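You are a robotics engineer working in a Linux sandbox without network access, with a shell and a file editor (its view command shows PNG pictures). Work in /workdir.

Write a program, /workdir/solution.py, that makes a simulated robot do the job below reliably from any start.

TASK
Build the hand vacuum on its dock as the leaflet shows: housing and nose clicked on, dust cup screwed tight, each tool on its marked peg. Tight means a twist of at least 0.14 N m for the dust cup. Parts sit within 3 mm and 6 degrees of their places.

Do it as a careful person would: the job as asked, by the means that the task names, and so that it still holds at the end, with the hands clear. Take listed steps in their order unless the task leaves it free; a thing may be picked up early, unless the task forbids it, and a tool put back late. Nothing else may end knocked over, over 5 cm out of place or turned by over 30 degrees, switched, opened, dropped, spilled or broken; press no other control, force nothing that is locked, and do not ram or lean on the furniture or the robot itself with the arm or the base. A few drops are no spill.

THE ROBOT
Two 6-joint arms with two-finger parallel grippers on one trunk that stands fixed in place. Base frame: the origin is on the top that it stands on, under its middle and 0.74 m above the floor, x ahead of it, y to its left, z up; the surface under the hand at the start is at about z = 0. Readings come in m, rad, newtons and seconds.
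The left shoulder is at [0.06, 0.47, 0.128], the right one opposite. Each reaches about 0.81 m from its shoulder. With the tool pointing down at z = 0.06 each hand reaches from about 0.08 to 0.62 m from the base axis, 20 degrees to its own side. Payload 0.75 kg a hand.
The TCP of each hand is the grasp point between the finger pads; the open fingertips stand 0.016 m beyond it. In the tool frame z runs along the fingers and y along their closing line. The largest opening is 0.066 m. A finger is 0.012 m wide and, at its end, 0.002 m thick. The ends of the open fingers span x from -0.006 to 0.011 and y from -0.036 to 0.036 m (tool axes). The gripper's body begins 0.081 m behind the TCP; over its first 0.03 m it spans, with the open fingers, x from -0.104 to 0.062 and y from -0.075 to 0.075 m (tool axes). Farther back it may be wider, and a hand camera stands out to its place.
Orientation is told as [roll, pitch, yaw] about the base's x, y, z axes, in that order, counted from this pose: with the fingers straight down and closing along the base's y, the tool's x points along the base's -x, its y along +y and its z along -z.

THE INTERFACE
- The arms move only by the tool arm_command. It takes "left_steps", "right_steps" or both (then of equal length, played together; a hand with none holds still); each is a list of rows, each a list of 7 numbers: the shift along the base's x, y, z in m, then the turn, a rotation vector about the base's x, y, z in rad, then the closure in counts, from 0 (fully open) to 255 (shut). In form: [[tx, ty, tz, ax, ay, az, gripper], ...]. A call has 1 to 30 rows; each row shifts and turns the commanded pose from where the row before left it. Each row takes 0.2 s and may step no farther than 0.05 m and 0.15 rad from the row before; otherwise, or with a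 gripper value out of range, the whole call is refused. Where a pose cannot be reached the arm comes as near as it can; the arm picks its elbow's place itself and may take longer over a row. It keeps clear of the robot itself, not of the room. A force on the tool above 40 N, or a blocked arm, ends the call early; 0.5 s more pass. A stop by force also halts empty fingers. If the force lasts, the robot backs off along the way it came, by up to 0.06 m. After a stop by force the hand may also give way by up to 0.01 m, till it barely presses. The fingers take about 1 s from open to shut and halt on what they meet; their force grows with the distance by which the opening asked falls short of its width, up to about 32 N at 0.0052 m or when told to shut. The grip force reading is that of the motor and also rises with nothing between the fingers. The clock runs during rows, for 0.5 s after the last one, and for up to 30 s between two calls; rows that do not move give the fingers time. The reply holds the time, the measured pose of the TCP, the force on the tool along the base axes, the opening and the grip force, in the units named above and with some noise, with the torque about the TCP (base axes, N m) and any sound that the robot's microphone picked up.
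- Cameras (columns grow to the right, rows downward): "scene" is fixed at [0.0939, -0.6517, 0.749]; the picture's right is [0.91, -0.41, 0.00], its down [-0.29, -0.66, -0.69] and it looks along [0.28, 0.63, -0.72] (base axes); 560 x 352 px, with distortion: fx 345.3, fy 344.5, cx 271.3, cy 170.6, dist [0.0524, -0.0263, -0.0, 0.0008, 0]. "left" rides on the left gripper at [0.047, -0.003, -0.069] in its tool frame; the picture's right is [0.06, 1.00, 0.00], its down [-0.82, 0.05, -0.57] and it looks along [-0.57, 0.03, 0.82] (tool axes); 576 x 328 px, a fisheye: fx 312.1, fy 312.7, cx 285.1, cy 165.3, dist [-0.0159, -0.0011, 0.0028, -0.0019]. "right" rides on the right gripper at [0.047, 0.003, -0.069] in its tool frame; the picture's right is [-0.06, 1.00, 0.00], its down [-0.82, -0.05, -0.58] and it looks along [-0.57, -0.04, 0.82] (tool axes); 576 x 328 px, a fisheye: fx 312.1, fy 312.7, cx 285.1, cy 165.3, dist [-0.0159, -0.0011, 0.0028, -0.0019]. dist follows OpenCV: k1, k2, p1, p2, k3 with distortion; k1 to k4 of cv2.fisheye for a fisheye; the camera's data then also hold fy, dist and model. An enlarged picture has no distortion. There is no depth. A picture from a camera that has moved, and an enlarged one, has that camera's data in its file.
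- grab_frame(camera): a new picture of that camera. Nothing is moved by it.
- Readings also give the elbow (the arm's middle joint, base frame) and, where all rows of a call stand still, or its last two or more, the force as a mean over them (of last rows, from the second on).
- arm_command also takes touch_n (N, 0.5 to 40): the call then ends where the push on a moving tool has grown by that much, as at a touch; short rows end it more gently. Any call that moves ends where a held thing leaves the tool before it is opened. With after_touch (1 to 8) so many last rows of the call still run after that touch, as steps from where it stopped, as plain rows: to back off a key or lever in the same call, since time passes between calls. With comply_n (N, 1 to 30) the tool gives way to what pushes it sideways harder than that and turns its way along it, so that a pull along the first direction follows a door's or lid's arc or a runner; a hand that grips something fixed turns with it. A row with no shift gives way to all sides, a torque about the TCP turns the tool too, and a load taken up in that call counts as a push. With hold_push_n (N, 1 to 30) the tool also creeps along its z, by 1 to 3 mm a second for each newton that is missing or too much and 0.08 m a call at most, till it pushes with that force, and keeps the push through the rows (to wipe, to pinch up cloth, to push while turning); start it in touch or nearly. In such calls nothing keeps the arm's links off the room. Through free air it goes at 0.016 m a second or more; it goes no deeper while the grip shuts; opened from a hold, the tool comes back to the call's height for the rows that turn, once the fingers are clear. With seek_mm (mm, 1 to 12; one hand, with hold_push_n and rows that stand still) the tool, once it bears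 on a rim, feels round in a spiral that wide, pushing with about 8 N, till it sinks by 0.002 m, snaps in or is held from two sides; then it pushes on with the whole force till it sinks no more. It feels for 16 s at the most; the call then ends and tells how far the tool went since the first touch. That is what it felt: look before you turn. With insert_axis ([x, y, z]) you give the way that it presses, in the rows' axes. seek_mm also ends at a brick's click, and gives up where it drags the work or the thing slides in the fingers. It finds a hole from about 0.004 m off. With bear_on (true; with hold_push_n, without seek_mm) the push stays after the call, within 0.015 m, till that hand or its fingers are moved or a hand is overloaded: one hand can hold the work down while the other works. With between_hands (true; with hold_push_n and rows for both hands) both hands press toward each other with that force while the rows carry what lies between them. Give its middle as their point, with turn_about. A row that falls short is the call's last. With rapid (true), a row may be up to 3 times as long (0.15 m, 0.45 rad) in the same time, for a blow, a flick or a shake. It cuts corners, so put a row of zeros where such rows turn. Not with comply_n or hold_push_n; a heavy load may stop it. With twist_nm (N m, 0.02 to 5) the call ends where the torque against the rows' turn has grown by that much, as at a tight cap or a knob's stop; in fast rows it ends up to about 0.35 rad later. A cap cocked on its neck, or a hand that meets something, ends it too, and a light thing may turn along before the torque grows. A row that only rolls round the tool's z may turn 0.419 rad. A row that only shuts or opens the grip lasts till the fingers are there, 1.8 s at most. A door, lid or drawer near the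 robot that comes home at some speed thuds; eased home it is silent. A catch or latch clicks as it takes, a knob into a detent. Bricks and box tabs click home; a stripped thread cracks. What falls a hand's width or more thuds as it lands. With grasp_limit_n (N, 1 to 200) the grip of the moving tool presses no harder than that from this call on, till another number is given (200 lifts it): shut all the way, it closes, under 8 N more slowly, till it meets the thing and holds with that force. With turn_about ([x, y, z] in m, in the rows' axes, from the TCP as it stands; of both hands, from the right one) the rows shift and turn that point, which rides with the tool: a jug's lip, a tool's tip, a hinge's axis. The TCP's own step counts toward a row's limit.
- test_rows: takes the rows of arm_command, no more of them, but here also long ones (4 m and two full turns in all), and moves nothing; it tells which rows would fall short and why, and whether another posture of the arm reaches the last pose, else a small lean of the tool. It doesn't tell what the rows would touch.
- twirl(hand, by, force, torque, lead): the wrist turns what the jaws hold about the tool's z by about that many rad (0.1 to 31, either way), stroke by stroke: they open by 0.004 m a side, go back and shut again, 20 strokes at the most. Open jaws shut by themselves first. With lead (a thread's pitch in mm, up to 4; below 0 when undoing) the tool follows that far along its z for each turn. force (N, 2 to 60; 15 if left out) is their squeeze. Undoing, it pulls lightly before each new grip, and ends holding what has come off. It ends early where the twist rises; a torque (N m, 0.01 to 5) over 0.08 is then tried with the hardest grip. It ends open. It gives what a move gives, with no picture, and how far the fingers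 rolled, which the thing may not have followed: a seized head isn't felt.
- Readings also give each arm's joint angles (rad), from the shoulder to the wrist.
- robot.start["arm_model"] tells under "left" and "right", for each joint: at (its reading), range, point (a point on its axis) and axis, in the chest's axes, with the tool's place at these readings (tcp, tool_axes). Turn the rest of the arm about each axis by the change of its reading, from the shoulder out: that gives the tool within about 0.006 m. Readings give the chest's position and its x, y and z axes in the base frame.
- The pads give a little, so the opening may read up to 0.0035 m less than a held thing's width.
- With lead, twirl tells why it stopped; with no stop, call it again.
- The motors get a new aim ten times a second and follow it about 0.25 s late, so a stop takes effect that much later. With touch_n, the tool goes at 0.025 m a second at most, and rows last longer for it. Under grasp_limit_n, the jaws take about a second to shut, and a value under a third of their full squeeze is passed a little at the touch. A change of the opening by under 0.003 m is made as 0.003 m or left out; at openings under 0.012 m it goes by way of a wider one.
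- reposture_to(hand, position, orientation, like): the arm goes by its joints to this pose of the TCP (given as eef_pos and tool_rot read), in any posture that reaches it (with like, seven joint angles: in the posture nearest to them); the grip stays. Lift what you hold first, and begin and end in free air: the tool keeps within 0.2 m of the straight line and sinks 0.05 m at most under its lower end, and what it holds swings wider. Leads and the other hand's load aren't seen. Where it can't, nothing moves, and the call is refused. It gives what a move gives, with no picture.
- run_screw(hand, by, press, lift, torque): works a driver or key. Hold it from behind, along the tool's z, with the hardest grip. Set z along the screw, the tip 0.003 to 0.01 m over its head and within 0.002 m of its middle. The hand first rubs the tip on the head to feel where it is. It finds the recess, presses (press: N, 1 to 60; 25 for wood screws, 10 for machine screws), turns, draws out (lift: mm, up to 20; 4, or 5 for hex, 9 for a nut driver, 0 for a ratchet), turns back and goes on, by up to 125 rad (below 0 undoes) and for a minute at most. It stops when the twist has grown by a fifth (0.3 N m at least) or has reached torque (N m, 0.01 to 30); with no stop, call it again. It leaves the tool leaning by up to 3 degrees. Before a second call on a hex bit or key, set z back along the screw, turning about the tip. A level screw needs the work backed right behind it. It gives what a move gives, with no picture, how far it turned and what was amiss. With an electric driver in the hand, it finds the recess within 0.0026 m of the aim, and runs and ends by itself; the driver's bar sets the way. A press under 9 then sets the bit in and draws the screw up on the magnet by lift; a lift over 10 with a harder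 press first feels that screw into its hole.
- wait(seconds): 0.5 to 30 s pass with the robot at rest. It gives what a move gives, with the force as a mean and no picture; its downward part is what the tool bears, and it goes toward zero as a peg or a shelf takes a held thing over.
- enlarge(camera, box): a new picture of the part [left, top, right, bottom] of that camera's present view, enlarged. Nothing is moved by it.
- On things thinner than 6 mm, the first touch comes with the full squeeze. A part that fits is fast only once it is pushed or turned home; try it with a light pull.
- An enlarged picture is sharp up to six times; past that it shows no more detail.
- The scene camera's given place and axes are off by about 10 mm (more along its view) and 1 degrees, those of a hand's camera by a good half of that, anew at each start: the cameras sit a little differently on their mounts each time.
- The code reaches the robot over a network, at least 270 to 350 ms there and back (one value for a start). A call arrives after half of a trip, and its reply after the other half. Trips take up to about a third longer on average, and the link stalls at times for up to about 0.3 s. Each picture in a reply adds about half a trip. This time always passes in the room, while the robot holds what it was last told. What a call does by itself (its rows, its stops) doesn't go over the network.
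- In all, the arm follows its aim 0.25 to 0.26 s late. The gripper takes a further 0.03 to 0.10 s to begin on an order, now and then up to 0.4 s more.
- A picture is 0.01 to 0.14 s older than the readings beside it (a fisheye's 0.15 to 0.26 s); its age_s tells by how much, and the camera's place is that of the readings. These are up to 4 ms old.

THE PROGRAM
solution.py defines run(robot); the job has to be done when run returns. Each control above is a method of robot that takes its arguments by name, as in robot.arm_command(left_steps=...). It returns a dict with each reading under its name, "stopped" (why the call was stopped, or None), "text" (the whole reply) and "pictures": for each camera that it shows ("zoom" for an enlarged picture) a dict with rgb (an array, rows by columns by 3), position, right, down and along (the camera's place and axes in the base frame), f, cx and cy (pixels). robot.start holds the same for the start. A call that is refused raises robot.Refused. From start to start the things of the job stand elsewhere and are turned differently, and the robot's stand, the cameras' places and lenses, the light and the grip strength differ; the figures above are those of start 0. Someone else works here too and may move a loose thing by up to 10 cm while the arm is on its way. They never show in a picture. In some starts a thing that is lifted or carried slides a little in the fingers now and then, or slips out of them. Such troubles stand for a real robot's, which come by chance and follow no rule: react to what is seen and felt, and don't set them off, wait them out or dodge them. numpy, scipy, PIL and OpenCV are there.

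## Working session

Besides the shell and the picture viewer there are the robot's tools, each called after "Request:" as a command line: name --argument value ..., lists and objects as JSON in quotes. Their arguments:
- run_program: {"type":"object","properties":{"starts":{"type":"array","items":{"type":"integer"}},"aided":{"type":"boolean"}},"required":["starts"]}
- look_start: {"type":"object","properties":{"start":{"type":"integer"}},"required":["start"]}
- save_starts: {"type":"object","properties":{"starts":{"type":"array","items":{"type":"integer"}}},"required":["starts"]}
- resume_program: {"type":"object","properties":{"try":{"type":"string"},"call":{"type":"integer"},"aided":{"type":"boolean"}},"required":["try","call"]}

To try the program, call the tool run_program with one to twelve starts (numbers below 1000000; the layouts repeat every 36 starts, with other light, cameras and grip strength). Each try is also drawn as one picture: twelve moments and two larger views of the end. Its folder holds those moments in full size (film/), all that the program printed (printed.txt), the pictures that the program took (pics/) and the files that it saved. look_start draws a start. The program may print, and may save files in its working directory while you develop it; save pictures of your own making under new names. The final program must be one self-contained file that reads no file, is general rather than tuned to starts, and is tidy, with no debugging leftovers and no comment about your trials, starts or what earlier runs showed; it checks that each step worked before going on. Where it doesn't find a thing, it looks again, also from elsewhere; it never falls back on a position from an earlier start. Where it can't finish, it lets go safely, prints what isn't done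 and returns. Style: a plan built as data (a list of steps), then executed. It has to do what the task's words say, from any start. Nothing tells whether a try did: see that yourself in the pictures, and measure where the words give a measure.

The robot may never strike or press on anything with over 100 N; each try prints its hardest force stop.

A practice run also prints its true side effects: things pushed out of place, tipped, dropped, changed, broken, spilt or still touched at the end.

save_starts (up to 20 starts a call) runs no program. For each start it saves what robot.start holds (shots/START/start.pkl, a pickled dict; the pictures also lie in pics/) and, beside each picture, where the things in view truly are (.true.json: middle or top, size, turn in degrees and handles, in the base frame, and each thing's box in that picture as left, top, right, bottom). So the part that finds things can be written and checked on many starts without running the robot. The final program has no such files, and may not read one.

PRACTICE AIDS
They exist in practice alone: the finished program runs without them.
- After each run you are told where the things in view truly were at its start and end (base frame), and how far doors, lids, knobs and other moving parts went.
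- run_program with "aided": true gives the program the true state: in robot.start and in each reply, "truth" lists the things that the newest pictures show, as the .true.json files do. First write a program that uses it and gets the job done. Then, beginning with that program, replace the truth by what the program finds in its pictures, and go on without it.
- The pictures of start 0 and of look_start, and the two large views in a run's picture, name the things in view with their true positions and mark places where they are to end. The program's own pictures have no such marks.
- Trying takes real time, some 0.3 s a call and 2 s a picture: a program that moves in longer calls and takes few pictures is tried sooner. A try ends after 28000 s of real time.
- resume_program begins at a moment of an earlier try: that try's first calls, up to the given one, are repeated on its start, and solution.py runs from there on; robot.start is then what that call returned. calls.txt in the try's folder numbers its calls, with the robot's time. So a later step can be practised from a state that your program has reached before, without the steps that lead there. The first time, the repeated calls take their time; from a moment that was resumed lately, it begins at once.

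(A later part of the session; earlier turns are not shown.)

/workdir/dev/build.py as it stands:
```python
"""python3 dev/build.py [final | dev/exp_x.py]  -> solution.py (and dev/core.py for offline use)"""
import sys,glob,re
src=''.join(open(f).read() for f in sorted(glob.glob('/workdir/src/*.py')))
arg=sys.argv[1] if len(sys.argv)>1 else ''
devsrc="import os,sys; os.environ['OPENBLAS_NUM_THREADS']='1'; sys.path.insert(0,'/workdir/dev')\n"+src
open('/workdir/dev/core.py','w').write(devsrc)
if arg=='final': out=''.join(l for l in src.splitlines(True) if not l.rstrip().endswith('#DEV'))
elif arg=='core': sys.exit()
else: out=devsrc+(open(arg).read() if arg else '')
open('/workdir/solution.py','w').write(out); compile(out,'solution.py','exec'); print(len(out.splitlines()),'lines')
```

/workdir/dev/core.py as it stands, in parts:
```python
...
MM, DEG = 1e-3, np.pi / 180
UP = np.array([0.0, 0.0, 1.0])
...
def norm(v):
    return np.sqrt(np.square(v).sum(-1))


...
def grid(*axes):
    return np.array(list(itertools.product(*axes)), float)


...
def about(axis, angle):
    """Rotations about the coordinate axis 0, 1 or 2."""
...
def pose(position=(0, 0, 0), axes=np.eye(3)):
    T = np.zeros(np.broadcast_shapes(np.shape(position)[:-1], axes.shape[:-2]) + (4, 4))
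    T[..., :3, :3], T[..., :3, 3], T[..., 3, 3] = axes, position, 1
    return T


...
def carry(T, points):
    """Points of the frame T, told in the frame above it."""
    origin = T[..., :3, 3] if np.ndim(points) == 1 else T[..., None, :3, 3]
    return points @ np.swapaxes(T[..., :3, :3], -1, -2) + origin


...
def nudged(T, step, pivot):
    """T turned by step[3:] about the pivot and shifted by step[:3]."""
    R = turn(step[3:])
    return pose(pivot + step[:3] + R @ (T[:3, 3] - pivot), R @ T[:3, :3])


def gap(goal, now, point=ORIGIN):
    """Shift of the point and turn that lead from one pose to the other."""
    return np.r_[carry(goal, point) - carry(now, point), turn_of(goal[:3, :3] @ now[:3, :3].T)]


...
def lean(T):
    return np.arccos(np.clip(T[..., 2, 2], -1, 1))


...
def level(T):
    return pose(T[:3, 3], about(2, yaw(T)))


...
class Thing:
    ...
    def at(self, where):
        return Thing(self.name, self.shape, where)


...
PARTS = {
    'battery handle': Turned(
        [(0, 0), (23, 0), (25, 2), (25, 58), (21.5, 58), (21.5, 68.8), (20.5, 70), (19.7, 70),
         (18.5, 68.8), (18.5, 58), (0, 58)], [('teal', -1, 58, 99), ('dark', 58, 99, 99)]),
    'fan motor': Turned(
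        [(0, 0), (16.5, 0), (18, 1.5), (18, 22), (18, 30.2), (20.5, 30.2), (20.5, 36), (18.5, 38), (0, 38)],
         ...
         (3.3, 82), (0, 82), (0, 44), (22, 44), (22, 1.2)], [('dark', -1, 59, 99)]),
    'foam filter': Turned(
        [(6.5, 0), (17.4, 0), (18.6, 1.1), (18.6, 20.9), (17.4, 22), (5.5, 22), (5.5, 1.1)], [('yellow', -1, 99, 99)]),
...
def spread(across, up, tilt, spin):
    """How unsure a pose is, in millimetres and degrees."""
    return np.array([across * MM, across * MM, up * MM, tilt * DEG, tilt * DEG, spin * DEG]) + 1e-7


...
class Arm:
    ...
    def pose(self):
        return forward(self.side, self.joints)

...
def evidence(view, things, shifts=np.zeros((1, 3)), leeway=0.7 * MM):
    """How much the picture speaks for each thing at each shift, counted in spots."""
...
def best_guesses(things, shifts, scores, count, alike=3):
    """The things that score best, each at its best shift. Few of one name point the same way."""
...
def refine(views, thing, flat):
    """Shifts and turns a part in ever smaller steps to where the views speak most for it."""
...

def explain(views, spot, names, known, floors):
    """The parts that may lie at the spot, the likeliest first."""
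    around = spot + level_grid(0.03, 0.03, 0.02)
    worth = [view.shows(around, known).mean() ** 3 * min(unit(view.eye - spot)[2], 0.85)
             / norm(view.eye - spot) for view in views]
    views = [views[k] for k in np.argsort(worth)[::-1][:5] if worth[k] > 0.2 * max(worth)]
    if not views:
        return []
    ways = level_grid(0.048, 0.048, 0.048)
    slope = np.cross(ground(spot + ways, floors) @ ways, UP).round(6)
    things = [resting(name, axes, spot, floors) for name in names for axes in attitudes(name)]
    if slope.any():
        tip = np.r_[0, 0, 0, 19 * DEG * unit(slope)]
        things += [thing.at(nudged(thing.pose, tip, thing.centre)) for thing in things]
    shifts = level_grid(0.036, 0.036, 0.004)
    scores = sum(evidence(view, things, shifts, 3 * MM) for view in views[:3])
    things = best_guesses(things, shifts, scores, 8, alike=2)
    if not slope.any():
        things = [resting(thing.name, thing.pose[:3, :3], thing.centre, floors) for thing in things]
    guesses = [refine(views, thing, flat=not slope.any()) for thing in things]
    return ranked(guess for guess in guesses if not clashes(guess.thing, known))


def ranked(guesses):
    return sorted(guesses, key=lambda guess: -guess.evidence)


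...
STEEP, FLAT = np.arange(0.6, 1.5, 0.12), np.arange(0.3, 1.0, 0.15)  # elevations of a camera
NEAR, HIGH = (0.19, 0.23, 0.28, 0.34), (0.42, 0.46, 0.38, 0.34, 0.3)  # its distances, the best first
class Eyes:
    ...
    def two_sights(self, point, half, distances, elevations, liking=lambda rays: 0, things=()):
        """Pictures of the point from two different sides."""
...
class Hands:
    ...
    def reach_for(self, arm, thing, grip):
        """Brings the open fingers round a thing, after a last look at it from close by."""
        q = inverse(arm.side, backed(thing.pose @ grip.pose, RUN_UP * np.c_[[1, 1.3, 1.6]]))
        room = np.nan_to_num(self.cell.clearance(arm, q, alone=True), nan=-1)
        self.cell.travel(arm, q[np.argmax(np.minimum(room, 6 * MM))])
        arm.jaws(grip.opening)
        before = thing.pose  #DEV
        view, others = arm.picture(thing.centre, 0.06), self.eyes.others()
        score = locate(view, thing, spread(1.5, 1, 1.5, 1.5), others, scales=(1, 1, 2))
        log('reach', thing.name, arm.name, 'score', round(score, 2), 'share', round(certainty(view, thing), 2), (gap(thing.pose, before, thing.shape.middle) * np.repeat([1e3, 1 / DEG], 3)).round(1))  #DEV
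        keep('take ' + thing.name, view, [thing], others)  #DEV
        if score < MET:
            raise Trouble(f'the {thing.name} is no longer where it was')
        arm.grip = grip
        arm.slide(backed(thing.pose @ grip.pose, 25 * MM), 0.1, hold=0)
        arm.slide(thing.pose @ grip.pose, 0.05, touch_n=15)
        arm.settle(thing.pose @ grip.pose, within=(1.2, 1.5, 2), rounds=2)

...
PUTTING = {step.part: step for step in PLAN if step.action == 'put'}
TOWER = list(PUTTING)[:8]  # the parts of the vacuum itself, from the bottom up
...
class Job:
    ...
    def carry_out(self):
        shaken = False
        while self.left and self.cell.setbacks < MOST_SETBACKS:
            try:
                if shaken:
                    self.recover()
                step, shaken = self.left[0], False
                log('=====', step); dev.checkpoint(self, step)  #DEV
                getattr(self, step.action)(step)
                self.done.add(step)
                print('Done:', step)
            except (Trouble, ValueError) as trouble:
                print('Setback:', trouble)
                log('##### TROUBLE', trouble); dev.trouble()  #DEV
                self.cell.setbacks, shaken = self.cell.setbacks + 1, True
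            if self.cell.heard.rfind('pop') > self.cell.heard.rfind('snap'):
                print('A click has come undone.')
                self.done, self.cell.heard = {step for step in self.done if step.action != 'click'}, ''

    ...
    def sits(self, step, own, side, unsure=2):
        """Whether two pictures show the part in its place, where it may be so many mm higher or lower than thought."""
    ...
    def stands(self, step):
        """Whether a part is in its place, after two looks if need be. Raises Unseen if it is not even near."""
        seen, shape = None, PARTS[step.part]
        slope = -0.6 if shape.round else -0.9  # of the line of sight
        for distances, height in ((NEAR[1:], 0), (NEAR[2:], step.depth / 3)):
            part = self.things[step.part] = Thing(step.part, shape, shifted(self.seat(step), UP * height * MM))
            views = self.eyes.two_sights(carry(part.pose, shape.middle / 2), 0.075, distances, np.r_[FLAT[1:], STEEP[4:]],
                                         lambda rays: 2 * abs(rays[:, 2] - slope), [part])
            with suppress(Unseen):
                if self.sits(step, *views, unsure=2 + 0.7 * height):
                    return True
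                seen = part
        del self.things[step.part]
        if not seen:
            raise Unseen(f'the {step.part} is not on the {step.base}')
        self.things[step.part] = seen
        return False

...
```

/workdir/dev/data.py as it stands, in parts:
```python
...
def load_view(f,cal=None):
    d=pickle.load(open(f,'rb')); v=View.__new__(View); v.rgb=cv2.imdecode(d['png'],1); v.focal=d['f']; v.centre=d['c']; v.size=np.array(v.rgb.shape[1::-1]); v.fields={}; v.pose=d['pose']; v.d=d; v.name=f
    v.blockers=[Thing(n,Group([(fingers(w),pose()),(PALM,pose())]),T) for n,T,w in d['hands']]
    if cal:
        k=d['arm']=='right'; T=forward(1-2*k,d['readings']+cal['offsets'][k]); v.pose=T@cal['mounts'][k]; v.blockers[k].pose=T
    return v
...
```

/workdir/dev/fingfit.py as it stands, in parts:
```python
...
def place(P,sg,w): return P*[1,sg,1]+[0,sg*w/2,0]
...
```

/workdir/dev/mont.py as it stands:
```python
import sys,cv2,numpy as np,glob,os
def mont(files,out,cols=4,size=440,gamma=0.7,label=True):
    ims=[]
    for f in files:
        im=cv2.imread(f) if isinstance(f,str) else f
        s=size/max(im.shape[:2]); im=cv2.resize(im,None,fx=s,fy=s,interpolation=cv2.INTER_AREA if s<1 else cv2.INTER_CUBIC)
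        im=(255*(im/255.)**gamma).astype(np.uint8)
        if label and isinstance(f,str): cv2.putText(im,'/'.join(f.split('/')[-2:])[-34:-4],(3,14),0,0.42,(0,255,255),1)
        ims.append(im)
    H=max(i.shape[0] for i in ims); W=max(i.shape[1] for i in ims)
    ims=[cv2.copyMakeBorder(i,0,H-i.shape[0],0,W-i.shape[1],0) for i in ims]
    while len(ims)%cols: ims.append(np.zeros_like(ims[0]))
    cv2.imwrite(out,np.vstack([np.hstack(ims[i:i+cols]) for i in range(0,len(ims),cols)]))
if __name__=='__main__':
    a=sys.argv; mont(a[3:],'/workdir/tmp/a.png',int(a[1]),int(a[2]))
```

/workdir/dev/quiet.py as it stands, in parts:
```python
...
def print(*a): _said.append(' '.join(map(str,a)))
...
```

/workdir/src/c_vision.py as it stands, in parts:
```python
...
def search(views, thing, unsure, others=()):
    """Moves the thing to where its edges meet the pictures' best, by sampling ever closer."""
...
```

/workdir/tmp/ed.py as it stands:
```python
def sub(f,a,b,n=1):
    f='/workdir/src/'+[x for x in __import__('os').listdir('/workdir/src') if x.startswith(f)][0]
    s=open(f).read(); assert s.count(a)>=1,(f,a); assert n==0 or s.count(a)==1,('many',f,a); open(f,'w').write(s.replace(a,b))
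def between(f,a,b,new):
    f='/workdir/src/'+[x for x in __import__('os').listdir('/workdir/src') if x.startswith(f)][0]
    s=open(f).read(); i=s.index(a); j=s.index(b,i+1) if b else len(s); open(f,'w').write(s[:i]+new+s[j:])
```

```bash
cd /workdir; f() { grep -v "follow\|kept\|checkpoint\|  spot\|stops so far" runs/025_start$1/log.txt | grep -B$3 -A$4 "$2" | cut -c1-210; }; f 144 "TROUBLE the slot" 12 22; echo; f 145 "TROUBLE something" 16 8
```

```text
 455   939  134 look slot nozzle [('slot', 32, 0.75, 0), ('slot', 32, 0.74, 0), ('slot', 32, 0.74, 0), ('slot', 20, 0.45, 180), ('slot', 20, 0.44, 180), ('slot', 18, 0.37, 86)]
 455   939  134   fit [[0.48 0.37]] [ 0.4656 -0.1763  0.0508] 0.4
 455   939  135 plan 0.37 right tilt 45 direct
 458   945  136 reach slot nozzle right score 0.4 share 0.73 [ 0.9  6.4 -1.  -8.9  2.3 -0. ]
 460   951  136      settle [-0.1  0.1 -0.8  0.1  0.   0.3]
 461   952  136   shut 0.0239 for 0.025500000000000002 32.8
 463   955  136   in hand 0.46 moved [ 3.3 -0.1 -2.7 -0.2 -4.4  0.1] width 0.0239
 463   955  136   over 0.14
 469   972  138   in hand 0.43 moved [-0.  -0.  -0.5 -0.1  1.   0.1] width 0.0238
 469   972  139   compare [[0.43, 0.07], [0.19, 0.49]] base moved [ 1.6 -0.8 -0.9] lean 0.6
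 469   972  139   compare [[0.43, 0.06], [0.19, 0.49]] base moved [ 1.6 -0.8 -0.8] lean 0.7
 469   972  139   compare [[0.43, 0.06], [0.2, 0.49]] base moved [ 1.6 -0.8 -0.6] lean 0.9
 469   972  139 ##### TROUBLE the slot nozzle or its place is not where it should be seen
 469   972  139    at [('carry_out', 2163), ('put', 2302), ('put_on', 2315), ('line_up', 2333), ('measure', 2201), ('compare', 1906)]
 472   978  140   in hand 0.44 moved [-0.1  0.  -0.  -0.1  0.3  0. ] width 0.0238
 472   978  140   over 1.61
 476   992  142   in hand 0.35 moved [ 5.8 -2.   2.1 -7.4 18.4  6.5] width 0.0177
 478  1001  142     sink 4.5 off [ 0.7  0.7  6.8  0.4 -0.3 -0.5] [ 0.25  0.69  0.8  -0.01  0.03  0.05]
 479  1003  142     sink -6.0 off [ 0.1  3.3  5.1  0.8 -0.4 -0.3] [-1.94 -3.49  4.99 -0.06  0.    0.01]
 482  1008  142   !! reset right
 487  1018  142 dock again [[0.55 0.5 ]] [ 0.1  1.7 -0.6  0.4  0.3 -0. ]
 491  1026  144   compare [[0.47, 0.53], [0.4, 0.42]] base moved [ 0.8 -2.2  1.2] lean 0.3
 491  1026  144    error [-0.   0.1 -0. ] lean 0.2 yaw -0.0
 491  1026  144 ===== put the slot nozzle on the dock
 496  1040  145 look slot nozzle [('slot', 37, 0.9, 0), ('slot', 36, 0.87, 0), ('slot', 34, 0.85, 1), ('slot', 17, 0.4, 180), ('slot', 16, 0.4, 180), ('slot', 13, 0.29, 94)]
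 496  1040  145   fit [[0.63 0.52]] [0.2818 0.1669 0.0537] 0.1
 496  1040  145 plan 0.3 right tilt 45 direct
 500  1050  146 reach slot nozzle right score 0.44 share 0.86 [-0.6  1.7  0.3 -3.5 -0.3 -0. ]
 502  1055  146      settle [-1.   0.4 -2.3 -0.4  0.3  0.1]
 503  1056  146      settle [-0.4  0.4 -1.4 -0.5 -0.1  0.3]
 504  1058  146   shut 0.0243 for 0.025500000000000002 33.2
 506  1060  146   in hand 0.51 moved [ 1.5  0.1 -0.4 -0.1 -0.5  0. ] width 0.0243
 506  1060  146   over 0.36
 511  1074  147   in hand 0.45 moved [ 0.3  0.  -0.   0.  -0.2 -0. ] width 0.0243
 511  1074  148   compare [[0.37, 0.51], [0.47, 0.48]] base moved [-1.4  2.3 -1.8] lean 0.1

 262   554  105     sink 45.2 off [-0.1 -1.  45.5 -0.3  0.2  0.8] [ 0.44  1.13  0.48 -0.02  0.01  0.03]
 263   556  105     sink 35.6 off [-0.8  0.8 36.8  0.2  0.1  1.2] [ 0.7   1.07  0.4  -0.08  0.01  0.03]
 264   558  105     sink 25.9 off [-1.1 -0.7 23.7  0.1 -0.   1.4] [ 1.25  2.1   0.45 -0.05  0.04  0.  ]
 265   559  105     sink 16.3 off [ 0.4 -0.  18.5  0.   0.3  0.8] [-0.2  -0.79 -0.23 -0.02 -0.01  0.03]
 266   561  105     sink 6.6 off [ 0.8 -0.3  8.9  0.3 -0.3  0.9] [ 0.64  1.01  0.64 -0.06  0.04  0.01]
 267   563  105     sink -3.0 off [ 2.7  1.3  3.8  0.8 -0.7  1.1] [-0.02 -0.58  6.65 -0.31 -0.07 -0.03]
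 268   565  105   short 3.8 
 272   568  106   compare [[0.48, 0.54], [0.0, 0.51]] base moved [1.6 0.1 0.5] lean 0.3
 272   568  107    error [-0.1 -0.   4.3] lean 0.1 yaw -38.9
 272   568  107 ===== screw the dust cup tight
 272   568  107   grip motor housing right 90 0.06
 273   574  107   !! reset right
 277   582  108 reach motor housing right score 0.5 share 0.38 [-0.4 -1.5 -1.2 -0.2 -0.1 -0. ]
 279   587  108      settle [ 0.9 -0.6  5.3  0.3 -0.6 -0.2]
 280   589  108      settle [ 0.9 -0.6  4.2  0.2 -0.5 -0.2]
 281   590  108      settle [ 0.6 -0.9  6.1  0.6 -0.2 -0.1]
 281   590  108 ##### TROUBLE something holds the right arm back
 281   590  108    at [('carry_out', 2163), ('screw', 2384), ('reach_for', 1938), ('settle', 941)]
 283   594  108   !! reset right
 288   603  109 dock again [[0.54 0.54]] [-0.4 -0.4 -2.1 -0.  -0.   0.2]
 293   616  110   compare [[0.48, 0.52], [0.56, 0.6]] base moved [1.3 0.5 2.5] lean 0.4
 293   616  110    error [-0.2  0.4  4.6] lean 0.2 yaw 0.0
 293   616  110 ===== screw the dust cup tight
 293   616  110   grip motor housing right 75 0.14
 297   627  111 reach motor housing right score 0.55 share -0.28 [-0.1 -0.9 -1.8 -0.4  0.3 -0. ]
```

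```bash
cd /workdir; ls runs/025_start144/ | grep "slot.*jpg" | tr '\n' ' '; python3 dev/mont.py 4 330 $(ls runs/025_start144/v*slot*.jpg | sort | head -12)
```

```text
v119_look_slot_nozzle.jpg v120_look_slot_nozzle.jpg v121_take_slot_nozzle.jpg v122_hand_slot_nozzle.jpg v123_hand_slot_nozzle.jpg v124_own_slot_nozzle.jpg v125_side_slot_nozzle.jpg v126_hand_slot_nozzle.jpg v127_hand_slot_nozzle.jpg v132_look_slot_nozzle.jpg v133_look_slot_nozzle.jpg v134_take_slot_nozzle.jpg v135_hand_slot_nozzle.jpg v136_hand_slot_nozzle.jpg v137_own_slot_nozzle.jpg v138_side_slot_nozzle.jpg v139_own_slot_nozzle.jpg v140_side_slot_nozzle.jpg v165_own_slot_nozzle.jpg v166_side_slot_nozzle.jpg 
```

View /workdir/tmp/a.png

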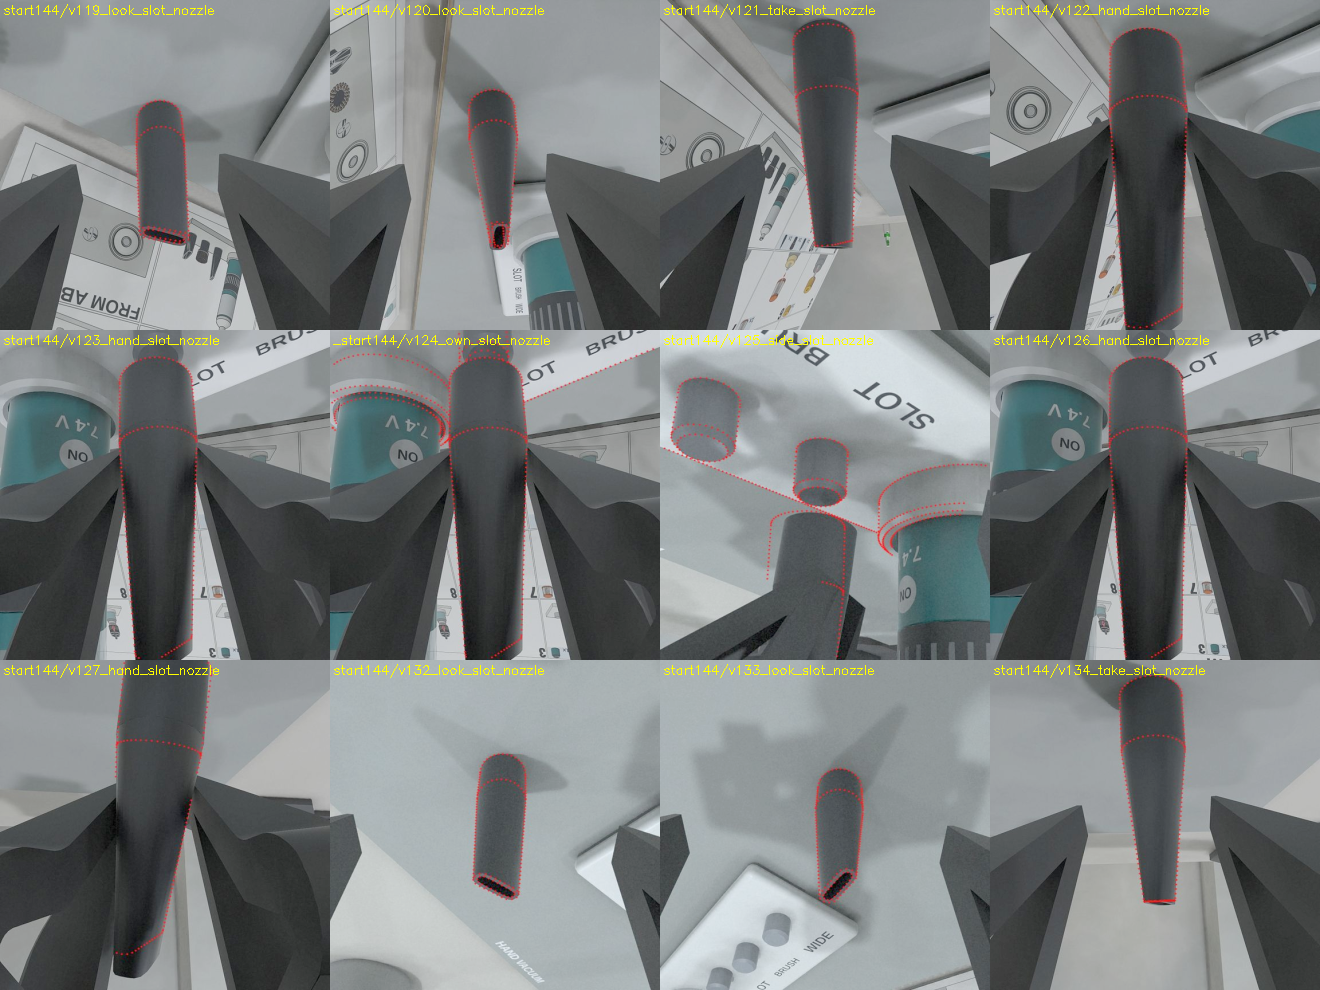

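```bash
cd /workdir; sed -n '/^def spread/,$p' src/c_vision.py | head -150; python3 - <<'EOF'
import re,glob,collections,numpy as np
R=collections.defaultdict(list);H=collections.defaultdict(list)
for f in glob.glob('runs/02[25]_*/log.txt'):
    for l in open(f):
        m=re.search(r'reach (\w+) \w+ \w+ score ([\d.]+) share \S+ \[(.*)\]',l)
        if m and float(m[2])>0.24:
            v=np.array(m[3].split(),float); R[m[1]].append((np.linalg.norm(v[:3]),np.linalg.norm(v[3:5])))
for k,v in R.items():
    v=np.array(v); print(k,len(v),'shift',np.percentile(v[:,0],[50,90,100]).round(1),'tip',np.percentile(v[:,1],[50,90,100]).round(1))
EOF
```

```text
def spread(across, up, tilt, spin):
    """How unsure a pose is, in millimetres and degrees."""
    return np.array([across * MM, across * MM, up * MM, tilt * DEG, tilt * DEG, spin * DEG]) + 1e-7


def agreement(view, thing, steps, others):
    """How well the picture's edges meet the thing's after each of these small steps."""
    points, _, normals, weights = view.trace(thing, others, spacing=10)
    if len(points) < 8:
        return np.zeros(len(steps))
    centre, lens = thing.centre, view.lens
    width = view.focal / norm(centre - view.eye) * steps[:, :2].std(0).max()
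    blur = next((b for b in (8, 4, 2, 1) if b <= width / 3), 0)
    maps = np.dstack([lens @ turn(steps[:, 3:]), (centre - view.eye + steps[:, :3]) @ lens.T])
    arms = np.c_[points - centre, np.ones(len(points))].T.astype(np.float32)
    x, y, z = (maps[:, k].astype(np.float32) @ arms for k in range(3))
    found, wanted = unpacked(view.lines(blur), x / z, y / z), doubled(normals)
    agree = np.maximum(found[..., 0] * wanted[:, 0] + found[..., 1] * wanted[:, 1], 0)
    return (agree * np.sqrt(agree)) @ weights.astype(np.float32)


def search(views, thing, unsure, others=()):
    """Moves the thing to where its edges meet the pictures' best, by sampling ever closer."""
    root = np.diag(unsure)
    for turn_number in range(4):
        steps = RANDOM.standard_normal((1200, 6)) @ root.T
        steps[0] = 0
        scores = sum(agreement(view, thing, steps, others) for view in views)
        if not scores.any():
            return
        best = steps[np.argsort(-scores)[:25]]
        thing.pose = nudged(thing.pose, best[:3 if turn_number else 1].mean(0), thing.centre)
        root = np.linalg.cholesky(0.5 * np.cov(best.T) + 0.12 * root @ root.T)


def fit(views, things, unsure, others=(), reaches=(6, 4, 3, 2, 1.5), priors=None):
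    """Moves the things, and all views but the first, till the edges meet.

    Returns how well each thing's edges are met (0 to 1) in each view.
    """
    sigma = np.concatenate(list(unsure) + [spread(0, 0, 0, 0)]
                           + [spread(1.5, 1.5, 0.3, 0.3)] * (len(views) - 1))
    priors = [*(priors or [thing.pose for thing in things]), *(view.pose for view in views)]
    scores = np.zeros((len(things), len(views)))
    for reach in reaches:
        pivots = [thing.centre for thing in things] + [view.eye for view in views]
        blocks = {}
        for (k, thing), (i, view) in itertools.product(enumerate(things), enumerate(views)):
            points, pixels, normals, weights = view.trace(thing, [*things, *others])
            if len(points) >= 8:
                slope, rows = view.gradient(points, normals), np.zeros((len(points), len(sigma)))
                for index, way in ((k, 1), (len(things) + i, -1)):
                    rows[:, 6 * index:6 * index + 6] = way * np.c_[
                        slope, np.cross(points - pivots[index], slope)]
                blocks[k, i] = (rows, *view.match(pixels, normals, reach), weights)
        if not blocks:
            break
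        rows, offsets, strengths, weights = map(np.concatenate, zip(*blocks.values()))
        pull = np.concatenate([gap(prior, item.pose, local(item.pose, pivot)) for prior, item, pivot
                               in zip(priors, [*things, *views], pivots)])
        step = np.zeros(len(sigma))
        for _ in range(3):
            trust = 0.5 * weights * strengths / (1 + ((offsets - rows @ step) / (0.4 * reach)) ** 2)
            step = np.linalg.solve(rows.T @ (trust[:, None] * rows) + np.diag(sigma ** -2),
                                   rows.T @ (trust * offsets) + pull / sigma ** 2)
        for item, own, pivot in zip([*things, *views], step.reshape(-1, 6), pivots):
            item.pose = nudged(item.pose, own, pivot)
        for key, (rows, offsets, strengths, weights) in blocks.items():
            met = strengths * np.exp(-0.5 * ((offsets - rows @ step) / 0.9) ** 2)
            scores[key] = met @ weights / (weights.sum() + 5)
    return scores


def locate(view, thing, unsure, others=(), scales=(1, 1, 2, 2, 3.5, 3.5)):
    """Finds a thing near where it is thought to be; returns how well its edges are met.

    As long as they are met badly, it searches again, wider by the given scales.
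    """
    prior, best = thing.pose, 0
    if thing.name == 'slot nozzle' and lean(prior) < 0.3 and unit(view.eye - carry(prior, 85 * MM * UP))[2] < 0.5:
        unsure = unsure * (1, 1, 1, 1, 1, 0.05)  # its spin shows only from above
    for attempt, scale in enumerate(scales):
        trial = thing.at(prior)
        search([view], trial, scale * unsure, others)
        score = fit([view], [trial], [scale * unsure], others, priors=[prior])[0, 0]
        if score > best + 0.015 * scale:
            thing.pose, best = trial.pose, score
        if attempt and best > WELL_MET:
            break
    return best
battery 25 shift [1.1 2.6 4.4] tip [0.2 0.4 0.7]
fan 27 shift [0.8 2.4 2.8] tip [0.2 0.4 0.5]
motor 79 shift [1.3 2.3 4.7] tip [0.5 1.  1.8]
foam 27 shift [0.8 1.7 2.2] tip [0.2 0.4 0.4]
pleated 25 shift [1.2 2.6 3.2] tip [0.2 0.5 0.6]
mesh 25 shift [1.1 2.2 2.3] tip [0.3 0.8 1. ]
dust 55 shift [1.4 2.9 3.6] tip [0.2 0.5 1.8]
nose 50 shift [1.5 3.1 6.3] tip [0.2 0.4 0.7]
slot 24 shift [1.7 2.9 6.5] tip [1.  1.8 9.2]
dusting 27 shift [1.1 1.8 2. ] tip [0.2 0.5 0.7]
wide 35 shift [1.5 2.2 3.1] tip [1.2 2.2 2.5]
```

```bash
cd /workdir; sed -n '60,90p' dev/hooks.py; cat dev/data.py; sed -n 1,110p src/c_vision.py
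```

```text
    if dev.echo: return
    dev.k+=1; name='v%03d_%s'%(dev.k,tag.replace(' ','_'))
    cell=view.arm.cell
    d=dict(png=cv2.imencode('.jpg',view.rgb,[1,98,cv2.IMWRITE_JPEG_SAMPLING_FACTOR,cv2.IMWRITE_JPEG_SAMPLING_FACTOR_444])[1],f=view.focal,c=view.centre,pose=view.pose,arm=view.arm.name,readings=view.readings,hands=[(b.name,b.pose,b.shape.members[0][0].members[0][1][1,3]*2) for b in view.blockers],
           things={t.name:t.pose for t in things},world={k:t.pose for k,t in cell.things.items()},truth=dev.truth,call=dev.n,**more)
    pickle.dump(d,open(name+'.pkl','wb')); cv2.imwrite(name+'.jpg',overlay(view,list(things),others),[1,80]); log('    kept',name)
from core import *
import pickle,glob
from mont import mont
from hooks import overlay
dev.echo=True
def load_view(f,cal=None):
    d=pickle.load(open(f,'rb')); v=View.__new__(View); v.rgb=cv2.imdecode(d['png'],1); v.focal=d['f']; v.centre=d['c']; v.size=np.array(v.rgb.shape[1::-1]); v.fields={}; v.pose=d['pose']; v.d=d; v.name=f
    v.blockers=[Thing(n,Group([(fingers(w),pose()),(PALM,pose())]),T) for n,T,w in d['hands']]
    if cal:
        k=d['arm']=='right'; T=forward(1-2*k,d['readings']+cal['offsets'][k]); v.pose=T@cal['mounts'][k]; v.blockers[k].pose=T
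    return v
def load_run(r,kind='raw',calibrated=True):
    cal=pickle.load(open(r+'/cal.pkl','rb')); return [load_view(f,cal if calibrated else None) for f in sorted(glob.glob(r+f'/v*_{kind}*.pkl'))],cal
RUNS=sorted(glob.glob('/workdir/runs/010_*'),key=lambda s:int(s.split('start')[1]))


# ---------------------------------------------------------------- pictures

WELL_MET, MET = 0.36, 0.24  # share of a thing's edges that a picture shows: beyond doubt, and enough


class View:
    """An enlarged picture of a hand camera, with the pose that it was taken from."""

    def __init__(self, picture, arm):
        self.rgb, self.focal = picture['rgb'], picture['f']
        self.centre = np.array([picture['cx'], picture['cy']])
        self.size = np.array(self.rgb.shape[1::-1])
        self.arm, self.readings, self.pose = arm, arm.readings, arm.pose @ arm.mount
        self.blockers = [hand.outline() for hand in arm.cell.arms]
        self.fields = {}

    def recalibrate(self):
        """Takes over what has been learnt about the arm since the picture was taken."""
        tool = forward(self.arm.side, self.readings + self.arm.offsets)
        self.pose, self.blockers[self.arm.cell.arms.index(self.arm)].pose = tool @ self.arm.mount, tool

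    @property
    def eye(self):
        return self.pose[:3, 3]

    @property
    def lens(self):
        return np.c_[np.diag([self.focal] * 3)[:, :2], np.r_[self.centre, 1]] @ self.pose[:3, :3].T

    def project(self, points):
        v = local(self.pose, points)
        return self.centre + self.focal * v[..., :2] / np.maximum(v[..., 2:], MM)

    def on_level(self, pixels, z):
        rays = np.c_[(pixels - self.centre) / self.focal, np.ones(len(pixels))] @ self.pose[:3, :3].T
        return self.eye + rays * (z - self.eye[2]) / np.minimum(rays[:, 2:], -1e-3)

    def shows(self, points, others=()):
        pixels = self.project(points)
        seen = ((pixels > 3) & (pixels < self.size - 4)).all(1)
        seen[seen] = ~hidden(points[seen], self.eye, (*self.blockers, *others))
        return seen

    @cached_property
    def raw(self):
        """Edge directions as doubled-angle vectors, as long as the edges are strong."""
        image = cv2.GaussianBlur(np.log(self.rgb.astype(np.float32) + 25), (0, 0), 1.0)
        gx, gy = (cv2.Sobel(image, -1, *order, scale=1 / 8) for order in ((1, 0), (0, 1)))
        total = np.ones((1, 3), np.float32)
        return cv2.GaussianBlur(np.dstack([cv2.transform(gx * gx - gy * gy, total),
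                                           cv2.transform(2 * gx * gy, total)]), (0, 0), 0.7)

    @cached_property
    def grain(self):
        return float(2.5 * np.sqrt(np.median(norm(self.raw[::4, ::4]))) + 0.004)

    def field(self, blur):
        """The edge directions, all of about one length, and blurred."""
        raw = self.raw
        field = raw / (np.hypot(raw[..., 0], raw[..., 1]) + self.grain ** 2)[..., None]
        return cv2.GaussianBlur(field, (0, 0), blur) * (1 + blur / 3) if blur else field

    def lines(self, blur, masked=False):
        """The field, packed. If masked, without the hands and with their mask for a third layer."""
        if (blur, masked) not in self.fields:
            field = self.field(blur)
            if masked:
                field = np.dstack([field, np.ones_like(self.unhidden)]) * self.unhidden[..., None]
            self.fields[blur, masked] = packed(field)
        return self.fields[blur, masked]

    def open_ground(self, things):
        """A mask of the pixels that show neither a hand nor one of the things."""
        columns, rows = self.size // 6
        pixels = (grid(range(rows), range(columns))[:, ::-1] + 0.5) * self.size / (columns, rows)
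        seen = self.shows(self.on_level(np.clip(pixels, 4, self.size - 5), -6 * MM), things)
        mask = cv2.erode(seen.reshape(rows, columns).astype(np.float32), np.ones((3, 3)))
        return cv2.resize(mask, tuple(self.size))

    @cached_property
    def unhidden(self):
        return self.open_ground(())

    @cached_property
    def tones(self):
        """What each pixel says for (1) or against (-1) each paint, at half size and packed."""
        image = cv2.GaussianBlur(np.log(self.rgb.astype(np.float32) + 8), (0, 0), 1.0)[::2, ::2]
        board = grid(np.arange(0.2, 0.48, 0.015), np.arange(-0.36, 0.37, 0.015), [BOARD_TOP])
        board, mask = self.project(board[self.shows(board)]) / 2, self.unhidden[::2, ::2]
        grey = sample(image, board) if len(board) > 25 else image[mask > 0.5] - 0.18
        red, green, blue = np.moveaxis(image - np.median(grey, 0), -1, 0)
        edges = self.field(0)[::2, ::2]
        rough = cv2.GaussianBlur(norm(edges), (0, 0), 2) - norm(cv2.GaussianBlur(edges, (0, 0), 2))
        rough *= np.clip(self.eye[2] / self.focal / (0.35 * MM), 1, 2.3)
        traits = (red + green + blue) / 3, red - green, green - blue, rough
        tones = np.array([np.min([np.clip(np.minimum(trait - low, high - trait) / soft, -1, 1)
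                                  for trait, (low, high), soft in zip(traits, ranges, SOFTNESS)], 0)
                          for ranges in PAINTS.values()]) * mask
        tones[0] = np.minimum(tones[0], 0.15)
        return packed(tones)

    def trace(self, thing, others=(), spacing=5):
        """The thing's visible edges: points, pixels, normals in the picture, and weights."""
        pixel = norm(thing.centre - self.eye) / self.focal
        points, tangents = thing.shape.edges(local(thing.pose, self.eye), spacing * pixel)
        points, tangents = carry(thing.pose, points), tangents @ thing.pose[:3, :3].T
        seen = self.shows(points, [other for other in others if other.name != thing.name])
        points, tangents = points[seen], tangents[seen]
```

```bash
cd /workdir/tmp; cat > e1.py <<'EOF'
from ed import *
sub('g','''def explain(views,''','''def perched(views, thing, height):
    """The likeliest guess at a part that may be stuck askew, up to so high over its place."""
    tips = [np.zeros(3), *(tilt * DEG * about(2, k * np.pi / 4)[0] for tilt, k in grid((12, 24, 36), range(8)))]
    tries = [thing.at(nudged(thing.pose, np.r_[0, 0, 0, tip], thing.pose[:3, 3])) for tip in tips]
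    shifts = grid(*[np.arange(-8, 9, 4)] * 2, np.arange(0, height / MM + 8, 4)) * MM
    scores = sum(evidence(view, tries, shifts, 3 * MM) for view in views)
    return ranked(refine(views, guess, flat=False) for guess in best_guesses(tries, shifts, scores, 3))[0]


def explain(views,''')
sub('j','spread(1.5, 1, 1.5, 1.5), others, scales=(1, 1, 2))','spread(1.5, 1, 0.5, 1.5), others, scales=(1, 1, 2))')
EOF
python3 e1.py; cd ..; python3 dev/build.py core; cat > dev/t_perch.py <<'EOF'
from data import *
import time,re
def seat(dock,step):
    base = level(dock) if step.base == 'dock' else seat(dock,PUTTING[step.base])
    return base @ pose(np.array(step.place) * MM)
def test(a,b,name,tag):
    views=[load_view(a),load_view(b)]; dock=views[0].d['world']['dock']; st=PUTTING[name]; S=seat(dock,st); t0=time.process_time()
    g=perched(views,Thing(name,PARTS[name],S),st.depth*MM)
    print(tag,a.split('runs/')[1][:17],name,'share %.2f'%g.share,(gap(g.thing.pose,S)[:3]*1e3).round(0),'lean %.0f'%(lean(g.thing.pose)/DEG),'%.1fs'%(time.process_time()-t0))
R='/workdir/runs/025_start154/'
for k in (82,84,114,116,146,148): test(R+'v%03d_own_foam_filter.pkl'%k,R+'v%03d_side_foam_filter.pkl'%(k+1),'foam filter','perched')
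names=list(PUTTING)
for r in sorted(glob.glob('/workdir/runs/02[25]_*')):
    fs=sorted(glob.glob(r+'/v*.pkl'))
    for i,f in enumerate(fs[:-4]):
        if 'dock_again' in f and 'dock_again' in fs[i+1] and '_own_' in fs[i+2]:
            name=re.search(r'_own_(.*)\.pkl',fs[i+2])[1].replace('_',' ')
            if name in TOWER[:-1] and '154' not in r:
                test(fs[i+2],fs[i+3],name,'there  '); test(fs[i+2],fs[i+3],names[names.index(name)+1],'absent ')
EOF
cd dev; python3 t_perch.py
```

```text
perched 025_start154/v082 foam filter share 0.98 [ 1. -1. 31.] lean 26 0.5s
perched 025_start154/v084 foam filter share 0.99 [ 1. -1. 29.] lean 24 0.4s
perched 025_start154/v114 foam filter share 0.99 [-1. -1. 32.] lean 23 0.4s
perched 025_start154/v116 foam filter share 0.65 [ 2.  4. 31.] lean 22 0.4s
perched 025_start154/v146 foam filter share 0.59 [-0. -1. 30.] lean 24 0.4s
perched 025_start154/v148 foam filter share 0.97 [ 0. -1. 31.] lean 27 0.3s
there   022_start110/v044 battery handle share 0.50 [0. 2. 2.] lean 1 0.4s
absent  022_start110/v044 fan motor share 0.09 [-11.  10.  21.] lean 26 0.3s
there   022_start110/v056 battery handle share 0.52 [1. 2. 1.] lean 2 0.3s
absent  022_start110/v056 fan motor share 0.12 [12.  7. 13.] lean 27 0.3s
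there   022_start115/v087 mesh shroud share 0.70 [ 1. -0.  0.] lean 1 0.3s
absent  022_start115/v087 dust cup share -0.02 [ 4.  8. 53.] lean 10 0.4s
there   022_start133/v062 motor housing share 0.82 [ 0. -1.  0.] lean 1 0.4s
absent  022_start133/v062 foam filter share -0.02 [-15.  -3.  51.] lean 26 0.3s
there   022_start136/v078 pleated filter share 0.82 [0. 0. 0.] lean 0 0.3s
absent  022_start136/v078 mesh shroud share -0.16 [ 4.  4. -2.] lean 36 0.3s
there   022_start137/v067 foam filter share 0.47 [-1. -2.  1.] lean 4 0.3s
absent  022_start137/v067 pleated filter share 0.05 [-19.  -6.  24.] lean 34 0.3s
there   022_start143/v057 fan motor share 0.52 [1. 0. 1.] lean 0 0.3s
absent  022_start143/v057 motor housing share -0.04 [  3. -11.  -4.] lean 17 0.4s
there   025_start144/v041 battery handle share 0.57 [-1.  1.  1.] lean 2 0.3s
absent  025_start144/v041 fan motor share 0.08 [-6. 15. 24.] lean 32 0.3s
there   025_start145/v091 dust cup share 0.89 [1. 0. 7.] lean 0 0.4s
absent  025_start145/v091 nose cone share 0.03 [-10.   2.  22.] lean 28 0.3s
there   025_start145/v103 dust cup share 0.92 [0. 1. 3.] lean 0 0.4s
absent  025_start145/v103 nose cone share 0.04 [10.  7. 18.] lean 17 0.3s
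there   025_start148/v102 dust cup share 0.82 [ 0. -2.  0.] lean 0 0.4s
absent  025_start148/v102 nose cone share 0.03 [-3.  8. 16.] lean 20 0.3s
there   025_start155/v077 pleated filter share 0.86 [ 1. -3.  0.] lean 0 0.3s
absent  025_start155/v077 mesh shroud share -0.20 [-14.   7.   4.] lean 47 0.3s
```

```bash
cd /workdir/tmp; cat > e1.py <<'EOF'
from ed import *
between('k','''        for distances, height in ((NEAR[1:], 0), (NEAR[2:], step.depth / 3)):''','''        del self.things[step.part]
        if not seen:''','''        for again in (0, 1):
            part = self.things[step.part] = Thing(step.part, shape, self.seat(step))
            point = carry(part.pose, shape.middle / 2) + again * UP * step.depth / 3 * MM
            views = self.eyes.two_sights(point, 0.075, NEAR[1 + again:], np.r_[FLAT[1:], STEEP[4:]],
                                         lambda rays: 2 * abs(rays[:, 2] - slope), [part])
            if again and (guess := perched(views, part, step.depth * MM)).share > 0.3:
                part.pose = guess.thing.pose
            with suppress(Unseen):
                if self.sits(step, *views):
                    return True
                seen = part
''')
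sub('k','except (Trouble, ValueError) as trouble:','except (Trouble, ValueError, LookupError) as trouble:')
EOF
python3 e1.py; cd ..; python3 dev/build.py core; for d in runs/022_* runs/025_*; do awk -v d=$d '/===== screw/{n=0;f=1} /  stroke/{by=$(9)} f&&/  shut/{n++} f&&/    turn/{a=b;b=c;c=e;e=g;g=$6} /===== put the nose/{if(f)print d, "strokes",n-1,"by",by,"last twists",a,b,c,e,g; f=0}' $d/log.txt; done; grep -ho "'heard': '[a-z ,]*'" runs/02[25]_*/log.txt | sort | uniq -c
```

```text
runs/022_start110 strokes 7 by 90 last twists 0.15 0.18 0.24 0.26 0.29
runs/022_start113 strokes 6 by 105 last twists 0.15 0.2 0.25 0.26 0.62
runs/022_start114 strokes 5 by 120 last twists 0.16 0.18 0.26 0.24 0.64
runs/022_start115 strokes 5 by 120 last twists 0.02 0.16 0.2 0.23 0.28
runs/022_start120 strokes 5 by 120 last twists 0.14 0.24 0.25 0.25 0.53
runs/022_start133 strokes 5 by 120 last twists 0.19 0.2 0.23 0.24 0.64
runs/022_start134 strokes 5 by 120 last twists 0.02 0.13 0.16 0.2 0.27
runs/022_start135 strokes 12 by 45 last twists 0.06 0.02 0.18 0.21 0.26
runs/022_start136 strokes 5 by 120 last twists 0.06 0.14 0.18 0.22 0.27
runs/022_start137 strokes 6 by 105 last twists 0.03 0.02 0.1 0.23 0.54
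runs/022_start140 strokes 5 by 120 last twists 0.22 0.17 0.26 0.26 0.48
runs/022_start143 strokes 6 by 90 last twists 0.02 0.14 0.22 0.25 0.3
runs/025_start144 strokes 7 by 90 last twists 0.01 0.05 0.15 0.2 0.28
runs/025_start145 strokes 5 by 120 last twists 0.02 0.15 0.22 0.26 0.28
runs/025_start147 strokes 6 by 105 last twists 0.16 0.18 0.22 0.24 0.44
runs/025_start148 strokes 5 by 120 last twists 0.05 0.04 0.16 0.2 0.28
runs/025_start152 strokes 5 by 120 last twists 0.16 0.2 0.25 0.24 0.58
runs/025_start153 strokes 12 by 45 last twists 0.06 0.18 0.22 0.24 0.28
runs/025_start154 strokes 10 by 60 last twists 0.02 0.16 0.12 0.2 0.34
runs/025_start155 strokes 7 by 90 last twists 0.16 0.25 0.24 0.24 0.58
runs/025_start157 strokes 5 by 120 last twists 0.04 0.17 0.23 0.25 0.28
runs/025_start158 strokes 5 by 120 last twists 0.02 0.08 0.04 0.15 0.26
runs/025_start159 strokes 5 by 120 last twists 0.02 0.17 0.17 0.24 0.29
runs/025_start160 strokes 19 by 30 last twists 0.16 0.18 0.22 0.24 0.3
     48 'heard': 'snap'
      7 'heard': 'thud'
```

```bash
cd /workdir; cat src/f_calibration.py; sed -n 110,135p src/c_vision.py; cat dev/build.py
```

```text
# ---------------------------------------------------------------- calibration

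def mount_from_fingers(cell, arm):
    """Where the camera sits on the hand, from a picture of the fingers."""
    for attempt in range(4):
        arm.jaws((46 + 4 * attempt) * MM)
        view = arm.picture()
        view.blockers = []
        tries = [Thing('fingers', fingers(arm.opening), arm.pose) for _ in range(3)]
        scores = [locate(view, thing, spread(6, 6, 0.8, 0.8), scales=[1]) for thing in tries]
        log('fingers', arm.name, np.round(scores, 2))  #DEV
        keep('fingers', view, [tries[np.argmax(scores)]], opening=arm.opening)  #DEV
        if max(scores) > 0.5:
            arm.jaws(WIDEST)
            return invert(tries[np.argmax(scores)].pose) @ view.pose
        arm.follow([arm.joints + (0.1, 0, 0, 0, 0, 0.3)])
    raise Trouble(f'the {arm.name} camera does not see its fingers')


class Calibration:
    """Joint offsets and camera mounts of both arms, from many sights of the dock."""

    def __init__(self, cell):
        self.cell, self.sights = cell, []
        self.by_fingers = [mount_from_fingers(cell, arm) for arm in cell.arms]
        for arm, mount in zip(cell.arms, self.by_fingers):
            arm.mount = mount

    def add(self, view, dock, start):
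        """Takes in that the view shows the dock at the pose `start`, and solves anew."""
        self.sights.append((view.arm, view.readings, invert(view.pose) @ start))
        arms = self.cell.arms

        def unpack(x):
            mounts = [nudged(arm.given_mount, step, arm.given_mount[:3, 3])
                      for arm, step in zip(arms, x[12:24].reshape(2, 6))]
            place = pose((*(start[:2, 3] + x[24:26]), BOARD_TOP), about(2, yaw(start) + x[26]))
            return x[:12].reshape(2, 6), mounts, place

        def misfit(x):
            offsets, mounts, place = unpack(x)
            terms = [offsets.ravel() / np.tile([0.8, 0.5, 0.5, 2, 1.5, 1.5], 2) / DEG,
                     x[12:24] / np.tile(spread(6, 6, 0.6, 0.6), 2)]
            terms += [gap(invert(seen), invert(mount)) / spread(0.5, 0.6, 0.4, 0.4)
                      for seen, mount in zip(self.by_fingers, mounts)]
            for arm, readings, seen in self.sights:
                k = arms.index(arm)
                error = gap(forward(arm.side, readings + offsets[k]) @ mounts[k] @ seen, place)
                terms.append(error / spread(0.6, 0.7, 0.2, 0.15))
            return np.concatenate(terms)

        solution = least_squares(misfit, np.zeros(27), loss='soft_l1', f_scale=2.5, x_scale=0.01,
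                                 max_nfev=12, ftol=1e-3)
        offsets, mounts, dock.pose = unpack(solution.x)
        for arm, own, mount in zip(arms, offsets, mounts):
            arm.offsets, arm.mount = own, mount
        log('  calib', np.degrees(offsets).round(1).tolist(), dock.pose[:2, 3], np.degrees(yaw(dock.pose)).round(1), 'worst', abs(solution.fun[24:]).max().round(1))  #DEV

    def look_round(self, arm, dock, wanted=5):
        """Looks at the dock from postures that differ as much as they can."""
        q, _ = self.cell.viewpoints(arm, dock.centre, (0.27, 0.32, 0.38), np.arange(0.5, 1.5, 0.15),
                                    rolls=(-0.6, 0, 0.6))
        weights, taken = np.array([3, 2, 2, 1, 1.5, 0.5]), [arm.joints]
        for _ in range(wanted + 4):
            sights = sum(sight[0] is arm for sight in self.sights)
            if sights >= wanted:
                return
            novelty = cdist(q * weights, taken * weights).min(1)
            taken.append(q[np.argmax(novelty - 0.45 * norm((q - arm.joints) * weights))])
            try:
                self.cell.travel(arm, taken[-1])
            except NoWay:
                continue
            view = arm.picture(dock.centre, 0.17 if sights < 2 else 0.14)
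            unsure = (spread(14, 10, 2.5, 2.5), spread(5, 5, 1.5, 1.5), spread(2.5, 2.5, 0.6, 0.6))
            tries = [dock.at(dock.pose) for _ in range(3 if sights < 2 else 1)]
            scores = [locate(view, thing, unsure[min(sights, 2)], scales=[1]) for thing in tries]
            log('dock', arm.name, np.round(scores, 2), (gap(tries[np.argmax(scores)].pose, dock.pose) * np.repeat([1e3, 1 / DEG], 3)).round(1))  #DEV
            keep('dock', view, [tries[np.argmax(scores)]])  #DEV
            if max(scores) > 0.3:
                self.add(view, dock, tries[np.argmax(scores)].pose)
        if sights < 3:
            raise Trouble(f'the {arm.name} camera sees too little of the dock')
        points, tangents = points[seen], tangents[seen]
        pixels = self.project(points)
        runs = (self.project(points + 0.1 * pixel * tangents) - pixels) * 10
        return points, pixels, unit(runs[:, ::-1] * (-1, 1)), np.minimum(norm(runs), 1)

    def match(self, pixels, normals, reach):
        """Offset and strength of the best edge across each pixel."""
        offsets = np.arange(-reach - 1, reach + 1.01, 0.5)
        raw = sample(self.raw, pixels[:, None] + offsets[:, None] * normals[:, None])
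        across = np.sqrt(np.maximum((raw * doubled(normals)[:, None]).sum(2), 0))
        across = cv2.GaussianBlur(across, (5, 1), 1.0)
        aligned = np.minimum(across / (np.sqrt(norm(raw)) + 1e-9), 1) ** 6
        before, here, after = across[:, :-2], across[:, 1:-1], across[:, 2:]
        strength = ((here > before) & (here >= after)) * aligned[:, 1:-1] / (
            1 + (self.grain / (here + 1e-9)) ** 2)
        best = np.arange(len(pixels)), np.argmax(
            strength * np.exp(-0.5 * (offsets[1:-1] / (0.6 * reach)) ** 2), 1)
        bend = np.minimum(before[best] - 2 * here[best] + after[best], -1e-9)
        fine = np.clip(0.25 * (before[best] - after[best]) / bend, -0.25, 0.25)
        return offsets[1:-1][best[1]] + fine, strength[best]

    def gradient(self, points, normals):
        """How far each point's pixel goes along its normal for a shift of the point."""
        v = local(self.pose, points)
        return (self.focal / v[:, 2:] * np.c_[normals, -(normals * v[:, :2]).sum(1) / v[:, 2]]
                @ self.pose[:3, :3].T)
"""python3 dev/build.py [final | dev/exp_x.py]  -> solution.py (and dev/core.py for offline use)"""
import sys,glob,re
src=''.join(open(f).read() for f in sorted(glob.glob('/workdir/src/*.py')))
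arg=sys.argv[1] if len(sys.argv)>1 else ''
devsrc="import os,sys; os.environ['OPENBLAS_NUM_THREADS']='1'; sys.path.insert(0,'/workdir/dev')\n"+src
open('/workdir/dev/core.py','w').write(devsrc)
if arg=='final': out=''.join(l for l in src.splitlines(True) if not l.rstrip().endswith('#DEV'))
elif arg=='core': sys.exit()
else: out=devsrc+(open(arg).read() if arg else '')
open('/workdir/solution.py','w').write(out); compile(out,'solution.py','exec'); print(len(out.splitlines()),'lines')
```

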